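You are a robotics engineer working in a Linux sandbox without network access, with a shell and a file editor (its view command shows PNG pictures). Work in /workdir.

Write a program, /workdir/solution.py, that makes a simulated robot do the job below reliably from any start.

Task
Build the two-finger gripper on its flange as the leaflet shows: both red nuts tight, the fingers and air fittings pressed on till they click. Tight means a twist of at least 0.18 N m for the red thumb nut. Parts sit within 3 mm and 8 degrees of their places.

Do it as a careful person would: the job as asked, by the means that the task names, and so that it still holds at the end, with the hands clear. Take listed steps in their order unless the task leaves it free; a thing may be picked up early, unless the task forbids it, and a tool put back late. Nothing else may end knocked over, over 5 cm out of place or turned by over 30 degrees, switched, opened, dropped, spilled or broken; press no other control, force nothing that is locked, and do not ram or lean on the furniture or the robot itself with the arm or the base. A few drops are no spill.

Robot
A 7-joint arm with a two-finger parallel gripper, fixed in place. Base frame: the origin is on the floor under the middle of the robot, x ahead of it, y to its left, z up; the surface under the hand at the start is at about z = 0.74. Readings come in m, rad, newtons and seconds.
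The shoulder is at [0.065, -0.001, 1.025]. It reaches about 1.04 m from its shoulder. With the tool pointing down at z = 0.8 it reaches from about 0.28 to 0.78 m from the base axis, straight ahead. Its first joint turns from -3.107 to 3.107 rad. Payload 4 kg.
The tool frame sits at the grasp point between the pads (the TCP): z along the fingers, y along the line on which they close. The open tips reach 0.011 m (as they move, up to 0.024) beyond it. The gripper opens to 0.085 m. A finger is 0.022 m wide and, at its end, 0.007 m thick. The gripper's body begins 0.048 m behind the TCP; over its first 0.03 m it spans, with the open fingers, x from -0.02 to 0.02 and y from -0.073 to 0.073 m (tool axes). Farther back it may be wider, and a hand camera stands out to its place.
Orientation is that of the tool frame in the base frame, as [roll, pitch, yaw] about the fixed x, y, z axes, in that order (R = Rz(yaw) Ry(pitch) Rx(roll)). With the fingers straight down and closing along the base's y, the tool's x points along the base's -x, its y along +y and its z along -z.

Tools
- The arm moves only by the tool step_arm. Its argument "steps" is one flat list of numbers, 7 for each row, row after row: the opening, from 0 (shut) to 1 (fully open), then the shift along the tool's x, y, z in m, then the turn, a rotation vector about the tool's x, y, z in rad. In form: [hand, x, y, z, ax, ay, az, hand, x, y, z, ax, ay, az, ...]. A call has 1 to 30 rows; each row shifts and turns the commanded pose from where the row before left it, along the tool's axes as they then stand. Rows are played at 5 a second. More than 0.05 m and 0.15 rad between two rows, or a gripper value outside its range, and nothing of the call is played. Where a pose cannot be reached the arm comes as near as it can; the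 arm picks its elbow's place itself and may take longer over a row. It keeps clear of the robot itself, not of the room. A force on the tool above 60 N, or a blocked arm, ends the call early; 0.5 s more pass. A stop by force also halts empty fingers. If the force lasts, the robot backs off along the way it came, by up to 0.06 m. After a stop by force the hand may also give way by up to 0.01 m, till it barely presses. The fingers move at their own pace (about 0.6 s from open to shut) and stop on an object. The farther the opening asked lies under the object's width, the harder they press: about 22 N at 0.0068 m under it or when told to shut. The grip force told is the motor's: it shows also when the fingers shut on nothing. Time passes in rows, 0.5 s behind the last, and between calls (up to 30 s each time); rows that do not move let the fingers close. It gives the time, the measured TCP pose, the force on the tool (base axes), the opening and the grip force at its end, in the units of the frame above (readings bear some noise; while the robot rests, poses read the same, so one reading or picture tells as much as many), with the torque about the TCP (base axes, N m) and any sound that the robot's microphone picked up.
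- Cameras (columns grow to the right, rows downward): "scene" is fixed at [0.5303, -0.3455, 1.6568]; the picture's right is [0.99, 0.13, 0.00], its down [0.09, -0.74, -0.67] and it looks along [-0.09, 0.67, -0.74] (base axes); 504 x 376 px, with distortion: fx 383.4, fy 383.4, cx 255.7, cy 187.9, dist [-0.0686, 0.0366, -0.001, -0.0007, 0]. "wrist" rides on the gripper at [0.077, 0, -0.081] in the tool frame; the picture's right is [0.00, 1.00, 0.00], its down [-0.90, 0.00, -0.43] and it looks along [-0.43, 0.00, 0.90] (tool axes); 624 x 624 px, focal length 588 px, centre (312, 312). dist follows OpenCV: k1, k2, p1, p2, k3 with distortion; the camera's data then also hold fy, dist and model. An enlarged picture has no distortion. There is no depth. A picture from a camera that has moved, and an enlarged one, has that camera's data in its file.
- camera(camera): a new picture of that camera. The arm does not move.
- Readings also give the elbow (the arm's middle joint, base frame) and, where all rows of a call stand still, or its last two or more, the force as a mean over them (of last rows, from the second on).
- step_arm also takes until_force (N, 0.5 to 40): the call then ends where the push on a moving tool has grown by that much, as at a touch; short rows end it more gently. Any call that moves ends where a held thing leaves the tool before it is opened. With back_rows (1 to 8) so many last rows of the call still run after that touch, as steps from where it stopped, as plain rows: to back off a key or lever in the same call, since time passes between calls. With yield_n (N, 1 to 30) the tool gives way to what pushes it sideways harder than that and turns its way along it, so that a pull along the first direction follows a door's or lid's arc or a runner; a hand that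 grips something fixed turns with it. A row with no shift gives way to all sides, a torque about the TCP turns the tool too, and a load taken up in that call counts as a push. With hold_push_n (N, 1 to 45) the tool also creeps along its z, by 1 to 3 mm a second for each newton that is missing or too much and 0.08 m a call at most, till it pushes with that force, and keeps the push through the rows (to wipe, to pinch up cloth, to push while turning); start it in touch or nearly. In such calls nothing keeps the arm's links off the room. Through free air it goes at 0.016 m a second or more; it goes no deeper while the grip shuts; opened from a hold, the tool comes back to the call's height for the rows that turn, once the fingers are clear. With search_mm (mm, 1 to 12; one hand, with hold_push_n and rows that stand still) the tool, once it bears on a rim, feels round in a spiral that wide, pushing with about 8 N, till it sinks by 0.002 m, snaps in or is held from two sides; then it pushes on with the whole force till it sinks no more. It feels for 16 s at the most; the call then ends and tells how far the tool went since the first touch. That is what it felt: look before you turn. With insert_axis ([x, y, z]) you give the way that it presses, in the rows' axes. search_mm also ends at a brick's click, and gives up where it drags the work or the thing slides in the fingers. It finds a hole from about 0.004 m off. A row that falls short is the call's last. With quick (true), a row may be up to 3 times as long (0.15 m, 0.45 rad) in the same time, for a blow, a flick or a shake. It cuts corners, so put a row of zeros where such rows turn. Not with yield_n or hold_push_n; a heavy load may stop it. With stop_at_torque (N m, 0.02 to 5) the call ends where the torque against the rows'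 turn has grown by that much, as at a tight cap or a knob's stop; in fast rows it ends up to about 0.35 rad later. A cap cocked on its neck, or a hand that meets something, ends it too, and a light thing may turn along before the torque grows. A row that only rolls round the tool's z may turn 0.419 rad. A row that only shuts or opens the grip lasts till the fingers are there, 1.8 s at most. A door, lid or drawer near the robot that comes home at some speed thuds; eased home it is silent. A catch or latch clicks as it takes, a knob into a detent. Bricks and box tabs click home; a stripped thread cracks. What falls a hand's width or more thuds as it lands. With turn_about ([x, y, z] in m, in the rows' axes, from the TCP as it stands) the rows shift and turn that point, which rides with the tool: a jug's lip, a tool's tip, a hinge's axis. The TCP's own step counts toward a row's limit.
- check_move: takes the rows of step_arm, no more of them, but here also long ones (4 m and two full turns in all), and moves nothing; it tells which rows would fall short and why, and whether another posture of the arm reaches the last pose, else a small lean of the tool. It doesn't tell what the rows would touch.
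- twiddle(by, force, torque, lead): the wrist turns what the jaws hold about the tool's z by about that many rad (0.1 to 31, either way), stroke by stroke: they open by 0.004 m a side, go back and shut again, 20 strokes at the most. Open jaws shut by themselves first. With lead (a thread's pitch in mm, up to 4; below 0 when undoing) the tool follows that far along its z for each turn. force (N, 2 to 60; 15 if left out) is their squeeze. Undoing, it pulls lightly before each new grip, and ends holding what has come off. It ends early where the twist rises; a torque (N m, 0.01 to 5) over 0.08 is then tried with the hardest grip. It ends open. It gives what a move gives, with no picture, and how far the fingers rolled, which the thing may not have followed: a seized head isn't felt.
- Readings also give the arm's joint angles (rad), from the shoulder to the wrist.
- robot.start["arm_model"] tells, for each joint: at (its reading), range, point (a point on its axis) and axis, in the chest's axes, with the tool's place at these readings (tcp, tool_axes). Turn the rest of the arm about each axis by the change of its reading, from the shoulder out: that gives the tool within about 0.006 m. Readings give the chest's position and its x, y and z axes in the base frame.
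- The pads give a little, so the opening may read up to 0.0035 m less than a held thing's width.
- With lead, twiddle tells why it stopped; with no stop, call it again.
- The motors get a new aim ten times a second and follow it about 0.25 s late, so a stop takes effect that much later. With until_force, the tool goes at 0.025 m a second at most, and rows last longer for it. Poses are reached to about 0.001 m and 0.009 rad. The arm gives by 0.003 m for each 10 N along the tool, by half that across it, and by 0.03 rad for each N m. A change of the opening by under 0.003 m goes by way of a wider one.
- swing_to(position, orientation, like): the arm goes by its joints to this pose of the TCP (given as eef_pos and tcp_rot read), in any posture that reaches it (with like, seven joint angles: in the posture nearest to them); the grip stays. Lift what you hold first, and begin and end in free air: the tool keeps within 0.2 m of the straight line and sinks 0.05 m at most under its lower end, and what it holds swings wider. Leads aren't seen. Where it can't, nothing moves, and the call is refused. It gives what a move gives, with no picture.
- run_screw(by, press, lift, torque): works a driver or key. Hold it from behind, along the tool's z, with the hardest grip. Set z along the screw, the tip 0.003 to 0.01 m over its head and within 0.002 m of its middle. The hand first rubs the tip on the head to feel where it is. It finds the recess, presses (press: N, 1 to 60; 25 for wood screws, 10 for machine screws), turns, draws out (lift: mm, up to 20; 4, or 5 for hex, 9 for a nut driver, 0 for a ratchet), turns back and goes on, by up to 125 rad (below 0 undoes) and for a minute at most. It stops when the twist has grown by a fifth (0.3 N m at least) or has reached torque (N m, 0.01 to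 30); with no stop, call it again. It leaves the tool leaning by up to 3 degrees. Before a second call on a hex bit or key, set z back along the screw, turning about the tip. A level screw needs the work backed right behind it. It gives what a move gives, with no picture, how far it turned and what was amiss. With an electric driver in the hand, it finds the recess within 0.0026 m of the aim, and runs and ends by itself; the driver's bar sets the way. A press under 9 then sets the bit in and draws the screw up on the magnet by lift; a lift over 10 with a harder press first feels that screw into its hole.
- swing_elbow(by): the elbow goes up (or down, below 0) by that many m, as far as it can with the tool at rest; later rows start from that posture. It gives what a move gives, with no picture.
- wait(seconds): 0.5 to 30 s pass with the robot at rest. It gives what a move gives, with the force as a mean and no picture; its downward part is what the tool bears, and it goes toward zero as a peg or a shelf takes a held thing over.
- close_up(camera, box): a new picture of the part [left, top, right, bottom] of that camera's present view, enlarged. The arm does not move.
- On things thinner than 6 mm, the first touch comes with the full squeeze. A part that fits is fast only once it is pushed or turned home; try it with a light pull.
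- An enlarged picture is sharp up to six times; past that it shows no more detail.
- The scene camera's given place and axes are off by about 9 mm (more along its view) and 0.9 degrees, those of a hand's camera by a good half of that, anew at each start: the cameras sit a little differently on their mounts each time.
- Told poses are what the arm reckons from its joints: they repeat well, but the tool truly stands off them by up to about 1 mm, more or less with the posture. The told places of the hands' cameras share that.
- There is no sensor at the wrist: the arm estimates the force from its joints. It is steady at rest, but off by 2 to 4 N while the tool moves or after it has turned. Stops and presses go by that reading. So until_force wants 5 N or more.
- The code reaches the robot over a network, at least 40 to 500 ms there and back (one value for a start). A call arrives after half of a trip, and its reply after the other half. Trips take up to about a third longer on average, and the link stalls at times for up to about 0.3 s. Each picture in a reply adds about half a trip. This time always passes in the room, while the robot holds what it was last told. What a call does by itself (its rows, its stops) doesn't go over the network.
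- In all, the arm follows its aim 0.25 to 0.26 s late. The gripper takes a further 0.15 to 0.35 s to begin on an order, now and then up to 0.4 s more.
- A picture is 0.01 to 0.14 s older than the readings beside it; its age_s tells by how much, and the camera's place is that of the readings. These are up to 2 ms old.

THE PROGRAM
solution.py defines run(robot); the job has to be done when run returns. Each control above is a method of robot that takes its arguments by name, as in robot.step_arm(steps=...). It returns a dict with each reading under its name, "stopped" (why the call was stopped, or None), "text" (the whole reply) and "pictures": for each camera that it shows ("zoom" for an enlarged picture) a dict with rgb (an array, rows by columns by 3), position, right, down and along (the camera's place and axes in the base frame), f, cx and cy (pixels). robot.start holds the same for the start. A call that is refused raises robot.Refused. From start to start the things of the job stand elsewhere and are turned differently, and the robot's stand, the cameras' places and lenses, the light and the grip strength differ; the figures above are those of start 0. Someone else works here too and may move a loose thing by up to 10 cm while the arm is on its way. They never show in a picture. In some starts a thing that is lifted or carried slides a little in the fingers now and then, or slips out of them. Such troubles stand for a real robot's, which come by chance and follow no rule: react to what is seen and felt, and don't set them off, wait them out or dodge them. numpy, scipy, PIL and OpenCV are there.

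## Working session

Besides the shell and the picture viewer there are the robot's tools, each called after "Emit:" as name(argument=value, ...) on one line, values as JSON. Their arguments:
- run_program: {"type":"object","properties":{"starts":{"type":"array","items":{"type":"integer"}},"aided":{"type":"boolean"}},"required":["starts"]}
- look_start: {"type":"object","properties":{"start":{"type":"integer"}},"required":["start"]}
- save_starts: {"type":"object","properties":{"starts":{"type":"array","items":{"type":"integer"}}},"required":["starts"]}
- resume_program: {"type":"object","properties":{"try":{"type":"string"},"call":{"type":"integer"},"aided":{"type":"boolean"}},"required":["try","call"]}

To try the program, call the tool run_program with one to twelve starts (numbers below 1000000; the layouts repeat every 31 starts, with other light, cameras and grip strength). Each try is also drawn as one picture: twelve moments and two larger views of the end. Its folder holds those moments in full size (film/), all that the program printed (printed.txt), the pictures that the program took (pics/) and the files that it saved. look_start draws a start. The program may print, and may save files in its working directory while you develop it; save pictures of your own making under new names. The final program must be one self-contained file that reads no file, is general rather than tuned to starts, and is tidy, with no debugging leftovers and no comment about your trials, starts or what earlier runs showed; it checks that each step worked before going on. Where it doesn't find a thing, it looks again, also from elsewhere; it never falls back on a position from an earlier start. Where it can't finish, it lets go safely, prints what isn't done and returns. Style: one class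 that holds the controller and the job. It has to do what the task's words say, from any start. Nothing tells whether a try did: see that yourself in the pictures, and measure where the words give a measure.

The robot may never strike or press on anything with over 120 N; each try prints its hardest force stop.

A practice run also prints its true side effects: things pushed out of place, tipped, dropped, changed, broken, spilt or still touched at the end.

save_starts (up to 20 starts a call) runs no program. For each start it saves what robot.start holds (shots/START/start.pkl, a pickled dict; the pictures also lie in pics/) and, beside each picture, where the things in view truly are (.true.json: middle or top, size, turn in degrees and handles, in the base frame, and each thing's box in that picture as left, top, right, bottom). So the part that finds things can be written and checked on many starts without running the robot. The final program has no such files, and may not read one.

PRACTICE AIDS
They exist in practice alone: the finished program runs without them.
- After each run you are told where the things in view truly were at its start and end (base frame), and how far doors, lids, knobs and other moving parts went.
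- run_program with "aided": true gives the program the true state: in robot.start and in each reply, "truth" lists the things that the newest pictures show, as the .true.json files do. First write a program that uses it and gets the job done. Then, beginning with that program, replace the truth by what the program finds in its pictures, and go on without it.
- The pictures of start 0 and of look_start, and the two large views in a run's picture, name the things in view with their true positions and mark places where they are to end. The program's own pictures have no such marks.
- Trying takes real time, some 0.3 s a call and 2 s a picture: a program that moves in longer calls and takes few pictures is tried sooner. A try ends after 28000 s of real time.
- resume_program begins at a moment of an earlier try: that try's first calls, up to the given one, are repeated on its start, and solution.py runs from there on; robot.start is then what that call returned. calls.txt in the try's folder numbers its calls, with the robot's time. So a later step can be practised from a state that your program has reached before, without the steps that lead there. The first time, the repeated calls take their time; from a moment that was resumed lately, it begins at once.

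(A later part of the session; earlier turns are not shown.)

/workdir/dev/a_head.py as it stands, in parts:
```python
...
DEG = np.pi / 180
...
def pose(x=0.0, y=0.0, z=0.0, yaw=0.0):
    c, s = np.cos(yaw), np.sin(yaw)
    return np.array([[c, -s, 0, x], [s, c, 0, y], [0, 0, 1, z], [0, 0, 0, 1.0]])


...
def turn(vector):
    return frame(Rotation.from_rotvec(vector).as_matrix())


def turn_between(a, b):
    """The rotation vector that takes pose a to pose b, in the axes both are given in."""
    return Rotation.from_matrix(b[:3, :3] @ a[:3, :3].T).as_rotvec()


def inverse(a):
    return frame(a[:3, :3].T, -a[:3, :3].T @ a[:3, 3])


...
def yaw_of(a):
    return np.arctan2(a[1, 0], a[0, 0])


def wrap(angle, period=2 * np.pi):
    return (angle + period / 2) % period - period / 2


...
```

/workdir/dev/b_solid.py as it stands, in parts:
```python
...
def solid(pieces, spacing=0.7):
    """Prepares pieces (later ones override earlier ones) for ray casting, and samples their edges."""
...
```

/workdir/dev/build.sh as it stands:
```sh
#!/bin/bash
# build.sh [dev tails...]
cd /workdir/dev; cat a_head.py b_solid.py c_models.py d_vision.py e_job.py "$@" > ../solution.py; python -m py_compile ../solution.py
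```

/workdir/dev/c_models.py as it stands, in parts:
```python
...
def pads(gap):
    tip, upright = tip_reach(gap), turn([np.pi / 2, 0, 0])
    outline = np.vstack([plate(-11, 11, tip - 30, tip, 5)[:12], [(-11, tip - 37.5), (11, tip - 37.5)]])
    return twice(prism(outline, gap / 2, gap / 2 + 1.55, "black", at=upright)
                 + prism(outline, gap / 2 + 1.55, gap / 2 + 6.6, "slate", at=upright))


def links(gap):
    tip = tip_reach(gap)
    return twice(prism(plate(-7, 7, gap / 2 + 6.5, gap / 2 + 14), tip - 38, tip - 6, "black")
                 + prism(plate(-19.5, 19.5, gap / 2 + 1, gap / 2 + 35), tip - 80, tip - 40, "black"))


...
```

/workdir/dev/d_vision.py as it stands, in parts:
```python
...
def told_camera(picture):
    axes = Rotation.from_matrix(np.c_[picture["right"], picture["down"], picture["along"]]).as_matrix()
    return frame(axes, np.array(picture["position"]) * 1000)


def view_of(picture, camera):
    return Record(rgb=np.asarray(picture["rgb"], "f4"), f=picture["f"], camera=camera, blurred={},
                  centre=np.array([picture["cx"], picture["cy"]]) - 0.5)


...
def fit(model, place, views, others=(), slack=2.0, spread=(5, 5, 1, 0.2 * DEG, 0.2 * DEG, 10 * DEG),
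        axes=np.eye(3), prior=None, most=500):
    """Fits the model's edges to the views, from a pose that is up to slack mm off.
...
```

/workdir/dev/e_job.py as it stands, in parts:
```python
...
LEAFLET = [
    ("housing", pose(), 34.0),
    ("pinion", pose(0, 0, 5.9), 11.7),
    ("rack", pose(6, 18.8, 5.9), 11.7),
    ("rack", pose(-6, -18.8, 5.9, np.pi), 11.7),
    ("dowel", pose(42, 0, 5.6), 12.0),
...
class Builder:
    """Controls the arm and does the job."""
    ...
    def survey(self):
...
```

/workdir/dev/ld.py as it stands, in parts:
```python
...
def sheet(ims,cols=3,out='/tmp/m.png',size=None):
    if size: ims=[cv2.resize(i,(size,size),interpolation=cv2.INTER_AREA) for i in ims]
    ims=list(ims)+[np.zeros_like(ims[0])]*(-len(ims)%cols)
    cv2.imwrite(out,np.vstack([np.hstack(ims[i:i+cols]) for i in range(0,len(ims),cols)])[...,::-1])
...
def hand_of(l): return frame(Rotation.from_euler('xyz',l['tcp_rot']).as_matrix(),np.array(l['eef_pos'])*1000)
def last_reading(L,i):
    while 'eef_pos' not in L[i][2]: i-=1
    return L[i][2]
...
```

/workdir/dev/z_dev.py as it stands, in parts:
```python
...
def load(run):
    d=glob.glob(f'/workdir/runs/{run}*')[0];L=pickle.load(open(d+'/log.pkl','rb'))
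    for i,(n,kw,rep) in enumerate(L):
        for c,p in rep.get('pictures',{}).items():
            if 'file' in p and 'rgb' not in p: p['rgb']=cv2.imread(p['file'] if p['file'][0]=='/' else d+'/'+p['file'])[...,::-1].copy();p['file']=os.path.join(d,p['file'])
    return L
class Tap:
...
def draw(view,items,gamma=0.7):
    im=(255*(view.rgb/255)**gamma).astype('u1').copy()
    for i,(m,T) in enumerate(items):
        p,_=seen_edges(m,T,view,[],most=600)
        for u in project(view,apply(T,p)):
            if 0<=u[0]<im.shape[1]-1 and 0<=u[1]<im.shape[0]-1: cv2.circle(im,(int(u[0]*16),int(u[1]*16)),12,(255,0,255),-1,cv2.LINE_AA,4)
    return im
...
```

Emit:
resume_program(try="011_start1", call=100, aided=true)

```text
start 1: the program ran to its end; ended at 697 s after 98 calls; force stops 0; side effects: none; picture: runs/012_start1/film.png
truly, at the start (base frame, m): gripper housing middle [0.165, 0.577, 0.749], turned -64.0 degrees; brass pinion middle [0.648, 0.087, 0.746], turned -7.0 degrees; gripper cover middle [0.612, 0.291, 0.744], turned -59.0 degrees; toothed rack middle [0.321, 0.231, 0.755], turned -58.0 degrees; dowel pin middle [0.253, 0.473, 0.75], turned -91.0 degrees; finger tip middle [0.593, 0.099, 0.749], turned 35.0 degrees; toothed rack middle [0.336, 0.56, 0.755], turned 169.0 degrees; dowel pin middle [0.03, 0.435, 0.75], turned -21.0 degrees; finger tip middle [0.451, 0.064, 0.749], turned 164.0 degrees; jaw sensor middle [0.296, 0.495, 0.757], turned 140.0 degrees; snap-on finger middle [0.366, 0.129, 0.764], turned 144.0 degrees; red thumb nut middle [0.439, 0.182, 0.747], turned 74.0 degrees; air fitting middle [0.227, 0.308, 0.754], turned -102.0 degrees; snap-on finger middle [0.496, 0.13, 0.764], turned 69.0 degrees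; red thumb nut middle [0.512, 0.427, 0.747], turned -96.0 degrees; air fitting middle [0.095, 0.404, 0.754], turned 153.0 degrees
truly, at the end (base frame, m): gripper housing middle [0.356, 0.356, 0.765], turned -45.0 degrees; gripper cover middle [0.366, 0.366, 0.778], turned -45.0 degrees; toothed rack middle [0.382, 0.374, 0.777], turned -45.0 degrees; dowel pin middle [0.336, 0.396, 0.772], turned -104.0 degrees; finger tip middle [0.593, 0.099, 0.749], turned 35.0 degrees; toothed rack middle [0.35, 0.359, 0.777], turned 135.0 degrees; finger tip middle [0.451, 0.064, 0.749], turned 164.0 degrees; jaw sensor middle [0.296, 0.495, 0.757], turned 140.0 degrees; snap-on finger middle [0.366, 0.129, 0.764], turned 144.0 degrees; red thumb nut middle [0.414, 0.317, 0.789], turned -77.0 degrees; air fitting middle [0.227, 0.308, 0.754], turned -102.0 degrees; snap-on finger middle [0.496, 0.13, 0.764], turned 69.0 degrees; red thumb nut middle [0.317, 0.414, 0.789], turned -77.0 degrees; air fitting middle [0.095, 0.404, 0.754], turned 153.0 degrees; parts block middle [0.115, 0.447, 0.747], turned -45.0 degrees; gripper leaflet middle [0.552, 0.596, 0.873], turned -44.0 degrees
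[ 0.3 -0.1 -0. ] [-0.2 -0.1  0.1] F [-3.0, 0.5, 0.1] gap 25.2 j [-17  47  19] roll 38 
    #188 play 14 {'until_force': 8} err [ 0.2 -0.3  7.5] [-0.1 -0.   0.1] F [-0.5, 0.3, 1.4] gap 25.2 j [-17  46  19] roll 38 stopped in row 12: the force on the tool
insert nut height 5.99 off [ 0.38 -0.04]
#190 held nut: score 0.73 n 492 d [-0.86 -0.02  0.45] [-0.12 -0.18 -0.  ] doubt [0.08 0.02 0.09]
#190 base: score 0.88 n 424 d [0.1  0.02 0.03] [ 0.03 -0.06  0.04] doubt [0.06 0.1  0.14]
BIAS nut tool axes [-1.21  0.17 -5.52] [-0.08 -0.32 -0.02]
t: 577.5
eef_pos: [0.3167, 0.4126, 0.8161]
tcp_rot: [-3.138, 0.005, -2.613]
ft_force: [-2.2, 0.4, -0.7]
mean force: [-2.26, 0.3, -0.52]
ft_torque: [0.29, 0.11, 0.02]
finger_gap: 0.0383
finger_force: 0.1
joint angles: [1.487, 0.791, 0.77, 1.707, -0.663, 0.922, -3.06]
elbow: [0.092, 0.3011, 1.3181]
chest position: [0.0, -0.0001, 1.0249]
chest axes: [[1.0, 0.0, 0.0], [0.0, 1.0, 0.0], [0.0, 0.0, 1.0]]
fingers rolled: 16.755
strokes: 6 HEIGHT 3.989568635515063
t: 649.4
eef_pos: [0.3168, 0.4127, 0.8135]
tcp_rot: [-3.135, -0.005, -2.609]
ft_force: [-1.7, 1.8, 1.0]
mean force: [-1.61, 1.6, 0.99]
ft_torque: [0.04, -0.1, -0.08]
finger_gap: 0.0383
finger_force: 0.0
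joint angles: [1.475, 0.798, 0.756, 1.695, -0.653, 0.929, -3.068]
elbow: [0.0961, 0.3019, 1.3162]
chest position: [0.0, -0.0001, 1.0249]
chest axes: [[1.0, 0.0, 0.0], [0.0, 1.0, 0.0], [0.0, 0.0, 1.0]]
fingers rolled: 15.708
strokes: 6 HEIGHT 1.3744766276023306
t: 689.6
eef_pos: [0.3169, 0.4132, 0.814]
tcp_rot: [-3.142, -0.011, -1.11]
ft_force: [3.5, 1.1, 1.3]
mean force: [3.7, 1.12, 1.4]
ft_torque: [-0.12, 0.78, -0.03]
finger_gap: 0.0383
finger_force: 0.0
joint angles: [1.248, 0.709, 0.361, 1.686, -0.312, 0.81, -1.857]
elbow: [0.153, 0.2602, 1.3432]
chest position: [0.0, -0.0001, 1.0249]
chest axes: [[1.0, 0.0, 0.0], [0.0, 1.0, 0.0], [0.0, 0.0, 1.0]]
fingers rolled: 5.62
strokes: 4
stopped: the twist at the wrist rose to the torque asked for HEIGHT 1.8640817903433273
    #194 play 1 {} err [0. 0. 0.] [0. 0. 0.] F [3.6, 1.4, 1.1] gap 31.1 j [  21   46 -106] roll -116 
    #195 play 6 {} err [ 0.1 -0.4  0.2] [-0. -0. -0.] F [2.0, 1.6, -4.0] gap 31.1 j [  23   55 -109] roll -116 
    #196 play 1 {} err [-0.1 -0.2 -0.1] [-0. -0. -0.] F [2.1, 1.8, -3.5] gap 85.1 j [  23   55 -109] roll -116 
#197 base: score 0.98 n 502 d [ 0.13 -0.25  0.06] [-0.02  0.02 -0.1 ] doubt [0.05 0.06 0.15]
#198 seated nut: score 0.76 n 500 d [-0.3  -0.08 -1.19] [-0.18 -0.21  0.  ] doubt [0.07 0.03 0.15]
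```

```bash
cd /workdir; cut -c1-300 runs/012*/printed.txt | grep -v "play . {} " | sed -n '/gripped dowel/,$p' | grep -v -e '^plan' -e ^chest -e ^elbow
```

```text
gripped dowel 10.1 of 10.0 29.0
    #102 play 14 {} err [ 0.2  1.7 -0.3] [-0.1  0.1  0. ] F [0.8, -2.1, -2.0] gap 10.1 j [-43  52 -32] roll 5 
#104 held dowel: score 0.79 n 600 d [-0.27  0.01 -0.35] [-0.01 -0.27  0.  ] doubt [0.06 0.01 0.09]
#104 base: score 0.95 n 697 d [ 0.58  0.73 -0.09] [-0.   -0.   -0.01] doubt [0.06 0.06 0.1 ]
    #106 play 17 {'until_force': 8} err [-0.1  0.8 13.4] [ 0.1 -0.   0.1] F [-1.5, -1.0, 1.6] gap 10.1 j [-42  50 -33] roll 5 stopped in row 7: the force on the tool 
insert dowel height 11.94 off [-0.74  0.34]
#108 held dowel: score 0.78 n 604 d [ 0.1   0.01 -0.11] [-0.05  0.07  0.  ] doubt [0.07 0.01 0.09]
#108 base: score 0.86 n 610 d [-0.81 -0.41  0.12] [0.01 0.   0.13] doubt [0.06 0.07 0.11]
BIAS dowel tool axes [  1.47  -0.31 -11.93] [-0.01  0.16 -0.01]
#111 held dowel: score 0.76 n 604 d [ 0.04 -0.   -0.05] [0.01 0.04 0.  ] doubt [0.07 0.01 0.09]
#111 base: score 0.84 n 660 d [-0.62 -0.36  0.18] [ 0.02 -0.01  0.03] doubt [0.06 0.06 0.11]
    #113 play 17 {'until_force': 8} err [-0.3  0.1  2.8] [-0.4 -0.1 -0. ] F [-1.6, -1.5, 1.2] gap 10.1 j [-40  49 -34] roll 5 stopped in row 17: the force on the tool
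insert dowel height 1.31 off [-0.04 -0.29]
#115 held dowel: score 0.68 n 596 d [ 0.03  0.03 -0.04] [-0.25 -0.05 -0.  ] doubt [0.1  0.01 0.11]
#115 base: score 0.88 n 605 d [-0.11 -0.03  0.  ] [-0.03  0.    0.  ] doubt [0.05 0.06 0.1 ]
BIAS dowel tool axes [-0.15  0.03 -1.34] [-0.59 -0.21  0.02]
#119 base: score 0.96 n 974 d [ 0.04 -0.1   0.12] [0.01 0.   0.07] doubt [0.07 0.06 0.14]
#120 seated dowel: score 0.93 n 432 d [-0.26 -0.21 -0.26] [ 0.1  -0.38  0.  ] doubt [0.02 0.14 0.22]
#123 loose dowel: score 0.96 n 604 d [-0.54 -0.32 -0.75] [-0.12  0.08  0.11] doubt [0.03 0.06 0.13]
    #125 play 7 {'until_force': 10} err [ 0.1  0.  -0. ] [-0.1  0.1 -0. ] F [0.7, -2.1, 2.2] gap 20.3 j [-41  51 -42] roll -3 
gripped dowel 10.1 of 10.0 28.7
#130 held dowel: score 0.82 n 576 d [ 0.02  0.08 -0.07] [-0.82 -0.13  0.  ] doubt [0.06 0.01 0.08]
#130 base: score 0.94 n 666 d [ 0.16  0.29 -0.12] [ 0.01 -0.   -0.05] doubt [0.05 0.06 0.1 ]
    #132 play 17 {'until_force': 8} err [-0.2 -0.4  2.8] [-0.2 -0.2 -0.1] F [-3.0, -2.5, 4.4] gap 10.1 j [-40  49 -42] roll -5 
insert dowel height 1.26 off [0.49 0.07]
#134 held dowel: score 0.65 n 564 d [ 0.78 -0.11 -0.83] [0.64 0.61 0.  ] doubt [0.11 0.01 0.12]
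#134 base: score 0.86 n 630 d [-0.27 -0.33 -0.18] [-0.    0.01  0.04] doubt [0.06 0.06 0.1 ]
BIAS dowel tool axes [ 0.95  0.03 -2.27] [0.37 0.64 0.13]
#138 base: score 0.93 n 904 d [-0.17 -0.11 -0.02] [ 0.01 -0.   -0.02] doubt [0.06 0.07 0.13]
#139 seated dowel: score 0.90 n 434 d [ 0.08  0.02 -0.06] [0.18 0.18 0.  ] doubt [0.02 0.14 0.22]
    #140 play 17 {} err [ 0.5  1.  -1.1] [0.3 0.1 0.1] F [-0.5, 0.2, -0.7] gap 85.1 j [-16  65 -95] roll -84 
#141 loose cover: score 0.94 n 594 d [-0.45  0.1  -0.74] [0.   0.   0.25] doubt [0.04 0.05 0.11]
    #143 play 7 {'until_force': 10} err [-0.3  0.8 -0.5] [-0.1  0.2 -0.1] F [1.6, 0.9, 0.5] gap 68.4 j [-16  58 -96] roll -84 
gripped cover 58.0 of 58.0 29.0
    #146 play 12 {} err [-0.3 -0.6 -0. ] [ 0.1 -0.  -0. ] F [2.1, 1.0, 2.2] gap 58.0 j [ -20   46 -110] roll -90 
#147 held cover: score 0.95 n 575 d [0.01 0.08 0.75] [ 0.03 -0.18  0.02] doubt [0.04 0.03 0.06]
#147 base: score 0.96 n 270 d [-0.2   0.01 -0.22] [ 0.06  0.02 -0.04] doubt [0.04 0.03 0.09]
    #149 play 23 {'until_force': 8} err [0.2 0.  1.9] [-0.   0.1  0. ] F [-0.2, -1.9, 5.8] gap 58.0 j [ -19   42 -112] roll -90 
insert cover height 0.42 off [0.07 0.12]
#150 held cover: score 0.87 n 574 d [ 0.13 -0.01 -0.12] [ 0.16 -0.04  0.01] doubt [0.03 0.03 0.07]
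#150 base: score 0.91 n 204 d [ 0.07 -0.09  0.38] [-0.07 -0.04  0.23] doubt [0.06 0.03 0.09]
BIAS cover tool axes [ 0.15 -0.15 -0.17] [ 0.12 -0.18  0.23]
#154 base: score 0.97 n 598 d [ 0.13 -0.35  0.55] [ 0.01 -0.04  0.09] doubt [0.04 0.04 0.1 ]
#154 seated cover: score 0.98 n 517 d [-0.03  0.    0.22] [-0.05 -0.13  0.01] doubt [0.05 0.03 0.14]
    #155 play 12 {} err [-0.1 -0.1 -0.4] [ 0.1  0.1 -0.1] F [0.6, 0.6, 0.6] gap 85.1 j [-40  46 -28] roll 6 
#157 loose nut: score 0.79 n 492 d [-1.18 -0.15 -0.57] [ 0.04 -0.01 -0.1 ] doubt [0.05 0.03 0.1 ]
    #159 play 7 {'until_force': 10} err [-0.3 -0.2 -0. ] [-0.   0.2 -0.1] F [1.3, 0.4, 1.2] gap 35.6 j [-33  37 -33] roll 6 
gripped nut 25.2 of 25.9 28.5
    #162 play 19 {} err [0.8 0.4 0.4] [-0.1 -0.1  0.5] F [-1.2, -1.2, 0.2] gap 25.2 j [ -10   46 -138] roll -127 
#164 held nut: score 0.75 n 484 d [-0.96  0.18  0.79] [-0.47  0.41 -0.  ] doubt [0.07 0.02 0.09]
#164 base: score 0.93 n 457 d [0.86 0.63 0.03] [0.01 0.03 0.36] doubt [0.05 0.08 0.17]
    #166 play 13 {'until_force': 8} err [-1.5 -0.1  7. ] [-0.1  0.   0.2] F [1.7, 0.9, -0.9] gap 25.2 j [  -9   43 -138] roll -127 stopped in row 11: the force on the tool
insert nut height 5.51 off [-0.97 -1.13]
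#168 held nut: score 0.73 n 488 d [0.27 0.   0.23] [-0.43  0.23 -0.  ] doubt [0.07 0.02 0.09]
#168 base: score 0.94 n 436 d [-0.84 -0.6  -0.25] [-0.01  0.06 -0.22] doubt [0.05 0.09 0.13]
BIAS nut tool axes [-0.44  0.51 -5.58] [-0.39  0.26 -0.46]
t: 356.8
eef_pos: [0.413, 0.3167, 0.8163]
tcp_rot: [-3.138, 0.003, -2.964]
ft_force: [-3.7, 0.6, 1.2]
mean force: [-3.26, 0.65, 1.07]
ft_torque: [0.1, -0.6, 0.03]
finger_gap: 0.0383
finger_force: 0.0
joint angles: [1.258, 0.801, 0.855, 1.751, -0.731, 0.939, -3.061]
fingers rolled: 13.963
strokes: 5 HEIGHT 4.512146850982447
t: 416.3
eef_pos: [0.4128, 0.317, 0.8141]
tcp_rot: [-3.128, 0.002, -2.969]
ft_force: [-4.0, -0.7, 2.2]
mean force: [-3.87, -0.55, 1.95]
ft_torque: [0.31, -0.87, -0.35]
finger_gap: 0.0383
finger_force: 0.1
joint angles: [1.272, 0.819, 0.874, 1.744, -0.738, 0.953, -3.065]
fingers rolled: 12.566
strokes: 5 HEIGHT 2.311610069755826
t: 483.0
eef_pos: [0.413, 0.3174, 0.8122]
tcp_rot: [3.129, -0.012, -1.079]
ft_force: [4.0, -0.8, -0.2]
mean force: [3.82, -0.85, -0.22]
ft_torque: [0.08, 0.62, -0.12]
finger_gap: 0.0383
finger_force: 0.0
joint angles: [0.965, 0.696, 0.354, 1.721, -0.304, 0.792, -1.548]
fingers rolled: 11.449
strokes: 6
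stopped: the twist at the wrist rose to the torque asked for HEIGHT 0.4112881448837804
#175 base: score 0.95 n 570 d [-0.43 -0.91 -0.04] [ 0.01  0.01 -0.43] doubt [0.08 0.09 0.15]
#176 seated nut: score 0.81 n 500 d [-0.41 -0.38 -0.31] [ 0.05 -0.13 -0.  ] doubt [0.07 0.03 0.13]
    #177 play 15 {} err [0.4 1.1 0.9] [-0.1 -0.1  0.1] F [3.9, -2.0, 1.9] gap 84.8 j [-4 65 -6] roll -1 
#179 loose nut: score 0.80 n 492 d [-0.4   1.07 -0.27] [ 0.03 -0.01 -0.09] doubt [0.04 0.04 0.11]
    #181 play 7 {'until_force': 10} err [-0.  -0.4 -0.4] [-0.1 -0.1  0.1] F [1.7, 3.0, -0.8] gap 36.0 j [-4 58 -7] roll -1 
gripped nut 25.2 of 25.9 28.7
    #184 play 11 {} err [0.1 0.2 0. ] [ 0.1  0.  -0.2] F [-2.8, 1.8, 0.0] gap 25.2 j [-17  48  20] roll 37 
#186 held nut: score 0.73 n 488 d [-1.86  0.05  1.58] [-0.13  0.29  0.  ] doubt [0.08 0.02 0.09]
#186 base: score 0.91 n 414 d [-0.24  0.28 -0.31] [ 0.06 -0.1   0.17] doubt [0.07 0.1  0.16]
    #188 play 14 {'until_force': 8} err [ 0.2 -0.3  7.5] [-0.1 -0.   0.1] F [-0.5, 0.3, 1.4] gap 25.2 j [-17  46  19] roll 38 stopped in row 12: the force on the tool
insert nut height 5.99 off [ 0.38 -0.04]
#190 held nut: score 0.73 n 492 d [-0.86 -0.02  0.45] [-0.12 -0.18 -0.  ] doubt [0.08 0.02 0.09]
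#190 base: score 0.88 n 424 d [0.1  0.02 0.03] [ 0.03 -0.06  0.04] doubt [0.06 0.1  0.14]
BIAS nut tool axes [-1.21  0.17 -5.52] [-0.08 -0.32 -0.02]
t: 577.5
eef_pos: [0.3167, 0.4126, 0.8161]
tcp_rot: [-3.138, 0.005, -2.613]
ft_force: [-2.2, 0.4, -0.7]
mean force: [-2.26, 0.3, -0.52]
ft_torque: [0.29, 0.11, 0.02]
finger_gap: 0.0383
finger_force: 0.1
joint angles: [1.487, 0.791, 0.77, 1.707, -0.663, 0.922, -3.06]
fingers rolled: 16.755
strokes: 6 HEIGHT 3.989568635515063
t: 649.4
eef_pos: [0.3168, 0.4127, 0.8135]
tcp_rot: [-3.135, -0.005, -2.609]
ft_force: [-1.7, 1.8, 1.0]
mean force: [-1.61, 1.6, 0.99]
ft_torque: [0.04, -0.1, -0.08]
finger_gap: 0.0383
finger_force: 0.0
joint angles: [1.475, 0.798, 0.756, 1.695, -0.653, 0.929, -3.068]
fingers rolled: 15.708
strokes: 6 HEIGHT 1.3744766276023306
t: 689.6
eef_pos: [0.3169, 0.4132, 0.814]
tcp_rot: [-3.142, -0.011, -1.11]
ft_force: [3.5, 1.1, 1.3]
mean force: [3.7, 1.12, 1.4]
ft_torque: [-0.12, 0.78, -0.03]
finger_gap: 0.0383
finger_force: 0.0
joint angles: [1.248, 0.709, 0.361, 1.686, -0.312, 0.81, -1.857]
fingers rolled: 5.62
strokes: 4
stopped: the twist at the wrist rose to the torque asked for HEIGHT 1.8640817903433273
#197 base: score 0.98 n 502 d [ 0.13 -0.25  0.06] [-0.02  0.02 -0.1 ] doubt [0.05 0.06 0.15]
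#198 seated nut: score 0.76 n 500 d [-0.3  -0.08 -1.19] [-0.18 -0.21  0.  ] doubt [0.07 0.03 0.15]
```

```bash
cd /workdir/dev; cat > z_exp2.py <<'E'
def run(robot):
    rng=np.random.default_rng(1);log=[]
    def step(*rows,**kw):
        return robot.step_arm(steps=[float(v) for r in rows for v in (1,*np.array(r[:3])/1000,*r[3:],*[0]*(6-len(r)))],**kw)
    a=np.eye(4)
    def go(rows,**kw):
        nonlocal a
        r=step(*rows,**kw)
        for x in rows: a=a@pose(*x[:3])@turn(list(x[3:]) or [0,0,0])
        p=robot.camera(camera='wrist')['pictures']['wrist'];log.append((a,r,p))
    go([(0,40,0)])
    for k in range(8): go([(0,0,2)])
    for k in range(6): go([(*rng.uniform(-1,1,2),0)])
    for k in range(6): go([(*rng.uniform(-1,1,2),-5*(-1)**k)])
    for k in range(4): go([(0,0,-1*(-1)**k)]*8,until_force=8)
    for k in range(4): go([(0,0,-20,0,0,.1),(0,0,20,0,0,-.1)])
    for k in range(2):
        r=robot.wait(seconds=1);p=robot.camera(camera='wrist')['pictures']['wrist'];log.append((a,r,p))
    pickle.dump(log,open('moves.pkl','wb'))
E
./build.sh z_dev.py z_exp2.py; cat > t8.py <<'E'
from ld import *
L=load('011');os.chdir('/tmp');b=Builder(Tap(None,('011',40)));b.survey()
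log=pickle.load(open(glob.glob('/workdir/runs/013*')[0]+'/moves.pkl','rb'))
base=pose(365.3,365.3,755.6,-45*DEG);m=b.models['housing'];out=[]
for a,r,p in log:
    H=hand_of(r);v=view_of(p,H@b.camera);oth=[(solid(pads(85)+links(85),30),H)]
    f=fit(m,base,[v],oth,slack=3,spread=(3,3,3,.01*DEG,.01*DEG,1*DEG),most=2000)
    f=fit(m,f.place,[v],oth,slack=1,spread=(3,3,3,1*DEG,1*DEG,1*DEG),most=2000)
    out.append([base@inverse(f.place)@H,H,told_camera(p)@inverse(b.camera),a,f.score])
A0=out[0][1]@inverse(out[0][3])
E=np.array([[np.r_[X[:3,3]-(A0@o[3])[:3,3],turn_between(A0@o[3],X)/DEG] for X in o[:3]] for o in out]);E-=E.mean(0)
for e,o in zip(E,out): print('vision',e[0],'tcp',e[1],'cam',e[2,:3],round(o[4],2))
print('sd vs aim',E.std(0));print('vision-tcp',(E[:,0]-E[:,1]).std(0),'vision-cam',(E[:,0]-E[:,2]).std(0))
E
```

```text
(no output)
```

Emit:
resume_program(try="011_start1", call=37)

```text
start 1: the program ran to its end; ended at 133 s after 62 calls; force stops 0; side effects: none; picture: runs/013_start1/film.png
truly, at the start (base frame, m): gripper housing middle [0.165, 0.577, 0.749], turned -64.0 degrees; brass pinion middle [0.648, 0.087, 0.746], turned -7.0 degrees; gripper cover middle [0.612, 0.291, 0.744], turned -59.0 degrees; toothed rack middle [0.321, 0.231, 0.755], turned -58.0 degrees; dowel pin middle [0.253, 0.473, 0.75], turned -91.0 degrees; finger tip middle [0.593, 0.099, 0.749], turned 35.0 degrees; toothed rack middle [0.336, 0.56, 0.755], turned 169.0 degrees; dowel pin middle [0.03, 0.435, 0.75], turned -21.0 degrees; finger tip middle [0.451, 0.064, 0.749], turned 164.0 degrees; jaw sensor middle [0.296, 0.495, 0.757], turned 140.0 degrees; snap-on finger middle [0.366, 0.129, 0.764], turned 144.0 degrees; red thumb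 nut middle [0.439, 0.182, 0.747], turned 74.0 degrees; air fitting middle [0.227, 0.308, 0.754], turned -102.0 degrees; snap-on finger middle [0.496, 0.13, 0.764], turned 69.0 degrees; red thumb nut middle [0.512, 0.427, 0.747], turned -96.0 degrees; air fitting middle [0.095, 0.404, 0.754], turned 153.0 degrees
truly, at the end (base frame, m): gripper housing middle [0.356, 0.356, 0.765], turned -45.0 degrees; brass pinion middle [0.648, 0.087, 0.746], turned -7.0 degrees; gripper cover middle [0.612, 0.291, 0.744], turned -59.0 degrees; toothed rack middle [0.321, 0.231, 0.755], turned -58.0 degrees; dowel pin middle [0.253, 0.473, 0.75], turned -91.0 degrees; finger tip middle [0.593, 0.099, 0.749], turned 35.0 degrees; toothed rack middle [0.336, 0.56, 0.755], turned 169.0 degrees; dowel pin middle [0.03, 0.435, 0.75], turned -21.0 degrees; finger tip middle [0.451, 0.064, 0.749], turned 164.0 degrees; jaw sensor middle [0.296, 0.495, 0.757], turned 140.0 degrees; snap-on finger middle [0.366, 0.129, 0.764], turned 144.0 degrees; red thumb nut middle [0.439, 0.182, 0.747], turned 74.0 degrees; air fitting middle [0.227, 0.308, 0.754], turned -102.0 degrees; snap-on finger middle [0.496, 0.13, 0.764], turned 69.0 degrees; red thumb nut middle [0.512, 0.427, 0.747], turned -96.0 degrees; air fitting middle [0.095, 0.404, 0.754], turned 153.0 degrees
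```

```bash
cd /workdir/dev; python t8.py
```

```text
vision [ 0.06 -0.09 -0.01 -0.02  0.04 -0.02] tcp [ 0.09  0.31 -0.24 -0.11  0.11 -0.03] cam [ 0.05 -0.21 -0.04] 0.91
vision [ 0.12  0.04 -0.17 -0.01  0.02 -0.  ] tcp [ 0.27 -0.09 -0.34 -0.03  0.03 -0.03] cam [0.12 0.1  0.04] 0.91
vision [ 0.15 -0.01 -0.12  0.01  0.03 -0.  ] tcp [ 0.16  0.11 -0.14 -0.03  0.03  0.03] cam [ 0.12  0.19 -0.05] 0.92
vision [ 0.12  0.02 -0.09  0.    0.   -0.  ] tcp [ 0.05  0.12 -0.14 -0.03  0.03  0.03] cam [ 0.12 -0.    0.06] 0.92
vision [ 0.14  0.03 -0.08 -0.02  0.01  0.  ] tcp [ 0.24  0.12 -0.24 -0.03  0.03  0.03] cam [ 0.22  0.11 -0.14] 0.92
vision [ 0.14  0.05 -0.02 -0.02  0.    0.  ] tcp [ 0.13  0.12 -0.14 -0.03  0.03  0.03] cam [ 0.09 -0.1  -0.04] 0.92
vision [ 0.19  0.06  0.02 -0.02  0.02 -0.  ] tcp [ 0.21  0.02 -0.04 -0.03  0.03  0.03] cam [ 0.37  0.21 -0.06] 0.91
vision [ 0.16  0.05 -0.01 -0.04  0.02  0.  ] tcp [ 0.   -0.08 -0.04 -0.03  0.03  0.03] cam [0.17 0.01 0.15] 0.91
vision [-0.02  0.1  -0.17 -0.07  0.01 -0.  ] tcp [ 0.09  0.13 -0.24 -0.03  0.03  0.03] cam [-0.23  0.02 -0.35] 0.92
vision [-0.58 -0.54 -0.13 -0.07  0.02 -0.01] tcp [-0.53 -0.63 -0.25 -0.03  0.03 -0.03] cam [-0.85 -0.63 -0.25] 0.92
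vision [ 0.06  0.01  0.12 -0.04  0.02 -0.01] tcp [ 0.23 -0.17  0.15 -0.03  0.03 -0.03] cam [0.08 0.08 0.26] 0.91
vision [-0.11  0.4   0.16 -0.05  0.03 -0.  ] tcp [-0.02  0.11  0.25 -0.03  0.03 -0.03] cam [-0.06  0.46  0.27] 0.91
vision [ 0.49  0.08  0.17 -0.05  0.03 -0.  ] tcp [ 0.57 -0.23  0.25 -0.03  0.03 -0.03] cam [0.54 0.13 0.27] 0.91
vision [-0.    0.2   0.2  -0.06  0.01  0.  ] tcp [ 0.   -0.52  0.05 -0.03  0.03  0.03] cam [-0.08  0.07  0.28] 0.92
vision [ 0.26 -0.3   0.06 -0.04  0.01 -0.  ] tcp [ 0.01 -0.34 -0.04 -0.03  0.03 -0.03] cam [ 0.2  -0.35  0.07] 0.92
vision [ 0.03 -0.12 -0.19 -0.01  0.01 -0.  ] tcp [-0.21  0.09 -0.05 -0.03  0.03 -0.03] cam [-0.04 -0.   -0.37] 0.92
vision [ 0.04  0.18 -0.15 -0.04  0.02 -0.  ] tcp [-0.05  0.34 -0.05 -0.03  0.03 -0.03] cam [ 0.07  0.33 -0.09] 0.92
vision [-0.19 -0.18  0.2  -0.    0.    0.  ] tcp [-0.4  -0.41  0.25 -0.03  0.03  0.03] cam [-0.21 -0.11  0.35] 0.92
vision [-0.1  -0.36 -0.01 -0.04  0.04 -0.  ] tcp [-0.22 -0.35 -0.15 -0.03  0.03 -0.03] cam [-0.16 -0.47 -0.06] 0.92
vision [-0.02  0.05 -0.47 -0.03  0.01  0.01] tcp [ 0.07  0.4  -0.15 -0.03  0.03 -0.03] cam [-0.05 -0.01 -0.35] 0.92
vision [ 0.24  0.49  0.12 -0.03  0.02 -0.01] tcp [ 0.25  0.44  0.15 -0.03  0.03 -0.03] cam [0.32 0.35 0.13] 0.91
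vision [ 0.19  0.4  -0.2  -0.01  0.02 -0.01] tcp [ 0.29  0.34 -0.05  0.01 -0.01 -0.03] cam [ 0.18  0.44 -0.36] 0.91
vision [ 0.1   0.26  0.02 -0.04  0.03 -0.  ] tcp [ 0.05  0.34 -0.05 -0.03  0.03 -0.03] cam [-0.02  0.3   0.04] 0.91
vision [ 0.32  0.12  0.25 -0.    0.01 -0.01] tcp [ 0.29  0.14  0.55  0.06 -0.05 -0.03] cam [ 0.59 -0.08  0.26] 0.92
vision [-0.07 -0.09  0.1  -0.01  0.03  0.  ] tcp [ 0.15  0.04  0.25 -0.03  0.03 -0.03] cam [-0.02 -0.2   0.13] 0.92
vision [-0.35  0.07  0.28  0.11 -0.19  0.06] tcp [-0.35  0.34  0.25  0.02 -0.18  0.14] cam [-0.31  0.07  0.15] 0.92
vision [-0.16 -0.26  0.22  0.24  0.1  -0.  ] tcp [-0.25 -0.06  0.35  0.26 -0.01  0.03] cam [-0.31 -0.26  0.28] 0.92
vision [-0.8   0.03 -0.24  0.33 -0.05  0.1 ] tcp [-0.65  0.04 -0.35  0.3  -0.05  0.14] cam [-0.87  0.19 -0.36] 0.91
vision [-0.14 -0.28 -0.    0.01 -0.1  -0.03] tcp [-0.15 -0.16 -0.05  0.01 -0.01  0.03] cam [-0.02 -0.22 -0.07] 0.92
vision [-0.13 -0.22  0.07  0.01 -0.11 -0.03] tcp [-0.15 -0.26  0.15  0.02 -0.18 -0.03] cam [-0.01 -0.22 -0.07] 0.93
vision [-0.13 -0.23  0.06  0.01 -0.11 -0.03] tcp [-0.15 -0.26  0.15  0.02 -0.18 -0.03] cam [-0.01 -0.22 -0.07] 0.92
sd vs aim [[0.25 0.23 0.17 0.08 0.06 0.02]
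 [0.26 0.28 0.21 0.08 0.06 0.05]
 [0.31 0.25 0.21 0.08 0.06 0.02]]
vision-tcp [0.12 0.21 0.13 0.03 0.04 0.03] vision-cam [0.11 0.1  0.11 0.02 0.01 0.01]
```

```bash
cd /workdir/dev; cat > t8.py <<'E'
from ld import *
L=load('012');os.chdir('/tmp');b=Builder(Tap(None,('012',40)));b.survey()
base=pose(365.3,365.3,755.6,-45*DEG);ims=[]
for i in (93,103,107,110,114,119,129,133,138,154,163,167,175,185,189,197):
    r=last_reading(L,i);p=L[i][2]['pictures']['wrist'];g=r['finger_gap']*1000
    H=hand_of(r);v=view_of(p,H@b.camera);oth=[(solid(pads(g)+links(g),30),H)]+[(b.models[n],base@s) for n,s,e in LEAFLET[1:4]]
    out=[]
    for name in (('housing' if i<150 else 'covered'),'flange'):
        m=b.models[name];o=oth+([(b.models['housing'],base)] if name=='flange' else [])
        f=fit(m,base,[v],o,slack=3,spread=(3,3,3,.1*DEG,.1*DEG,1*DEG),most=2000)
        f=fit(m,f.place,[v],o,slack=1,spread=(3,3,3,.1*DEG,.1*DEG,1*DEG),most=2000)
        Hc=told_camera(p)@inverse(b.camera)
        out+=[name,(inverse(base)@f.place)[:3,3],round(wrap(yaw_of(f.place)+45*DEG)/DEG,2),round(f.score,2),'cam',(inverse(base)@Hc@inverse(H)@f.place)[:3,3]]
        if name!='flange': ims.append(draw(v,[(m,f.place)]))
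    print(i,*out,np.round(np.array(r['joint angles'])/DEG))
sheet([ims[k] for k in (1,2,3,6,10,13)])
E
python t8.py
```

```text
93 housing [-0.43 -0.28  0.09] 0.08 0.94 cam [-5.21  0.13 -0.47] flange [-0.64 -0.6  -0.57] 0.07 0.99 cam [-5.42 -0.19 -1.13] [  41.   35.  -19.   98.   14.   50. -111.]
103 housing [-0.55  0.66 -0.07] 0.08 0.94 cam [-0.35 -5.2   0.14] flange [-0.31  0.05 -0.84] -0.0 0.81 cam [-0.11 -5.81 -0.64] [ 19.  46. -43.  97.  38.  52. -32.]
107 housing [-0.88 -0.19  0.06] 0.21 0.84 cam [-0.48 -4.92 -0.08] flange [-0.53 -0.91 -0.92] 0.15 0.79 cam [-0.14 -5.64 -1.07] [ 19.  47. -42.  98.  39.  50. -33.]
110 housing [-0.76  0.02  0.17] 0.12 0.83 cam [-0.45 -5.12 -0.15] flange [-0.47 -0.56 -0.74] -0.02 0.81 cam [-0.16 -5.7  -1.06] [ 19.  46. -42.  98.  39.  50. -33.]
114 housing [-0.81 -0.14  0.11] 0.12 0.86 cam [-0.52 -5.24  0.04] flange [-0.44 -0.85 -0.77] 0.03 0.78 cam [-0.15 -5.95 -0.84] [ 21.  48. -40.  99.  40.  49. -34.]
119 housing [-0.68 -0.04  0.31] 0.19 0.95 cam [-0.45 -5.24  0.03] flange [-0.54 -0.29 -0.08] 0.06 0.97 cam [-0.3  -5.49 -0.36] [ 18.  43. -44.  96.  34.  56. -29.]
129 housing [-0.73  0.27  0.15] 0.12 0.88 cam [-0.33 -4.97 -0.27] flange [-0.62 -0.22 -0.51] 0.19 0.85 cam [-0.22 -5.45 -0.93] [ 30.  46. -42.  96.  37.  52. -41.]
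133 housing [-0.71 -0.19 -0.08] 0.16 0.84 cam [-0.52 -5.2  -0.24] flange [-0.71 -0.88 -0.85] 0.19 0.77 cam [-0.51 -5.89 -1.01] [ 30.  48. -40.  97.  39.  49. -42.]
138 housing [-0.78  0.06  0.13] 0.1 0.89 cam [-0.31 -5.01 -0.21] flange [-0.56 -0.24 -0.19] 0.16 0.97 cam [-0.09 -5.3  -0.52] [ 28.  43. -43.  94.  34.  56. -38.]
154 covered [-0.57 -0.21  0.61] 0.15 0.91 cam [-5.61  0.24  0.23] flange [-0.43 -0.69 -0.29] 0.11 0.85 cam [-5.47 -0.23 -0.68] [  37.   37.  -21.   96.   16.   50. -109.]
163 covered [-0.51  0.79  0.47] 0.51 0.86 cam [-3.53  3.66 -0.04] flange [-0.62  0.19 -0.26] 0.5 0.83 cam [-3.64  3.06 -0.77] [  36.   37.  -10.   98.    8.   46. -138.]
167 covered [-1.08 -0.11 -0.2 ] 0.35 0.91 cam [-4.28  3.6  -0.45] flange [-0.77 -0.77 -0.6 ] 0.15 0.79 cam [-3.97  2.94 -0.85] [  36.   38.   -9.   99.    8.   43. -138.]
175 covered [-0.07 -0.13  0.45] 0.03 0.91 cam [-4.43  1.4   0.36] flange [-0.57 -0.61 -0.73] 0.0 0.87 cam [-4.93  0.92 -0.82] [ 57.  34.  22.  95. -15.  54. -91.]
185 covered [ 3.42 -2.96 -3.85] 0.11 0.6 cam [ 7.35 -6.43 -4.13] flange [-0.31 -0.19  0.09] 0.2 0.78 cam [ 3.61 -3.65 -0.19] [ 47.  39. -17.  95.  14.  48.  20.]
189 covered [-0.4   0.01  0.21] 0.27 0.83 cam [ 3.32 -3.5  -0.15] flange [ 0.11 -1.75 -1.61] 0.11 0.84 cam [ 3.84 -5.26 -1.97] [ 47.  41. -17.  95.  15.  46.  19.]
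197 covered [-0.17 -0.22  0.27] 0.12 0.89 cam [-4.49  1.88 -0.12] flange [ 0.11 -0.71 -0.61] 0.03 0.79 cam [-4.21  1.39 -1.  ] [  73.   35.   23.   93.  -15.   55. -109.]
```

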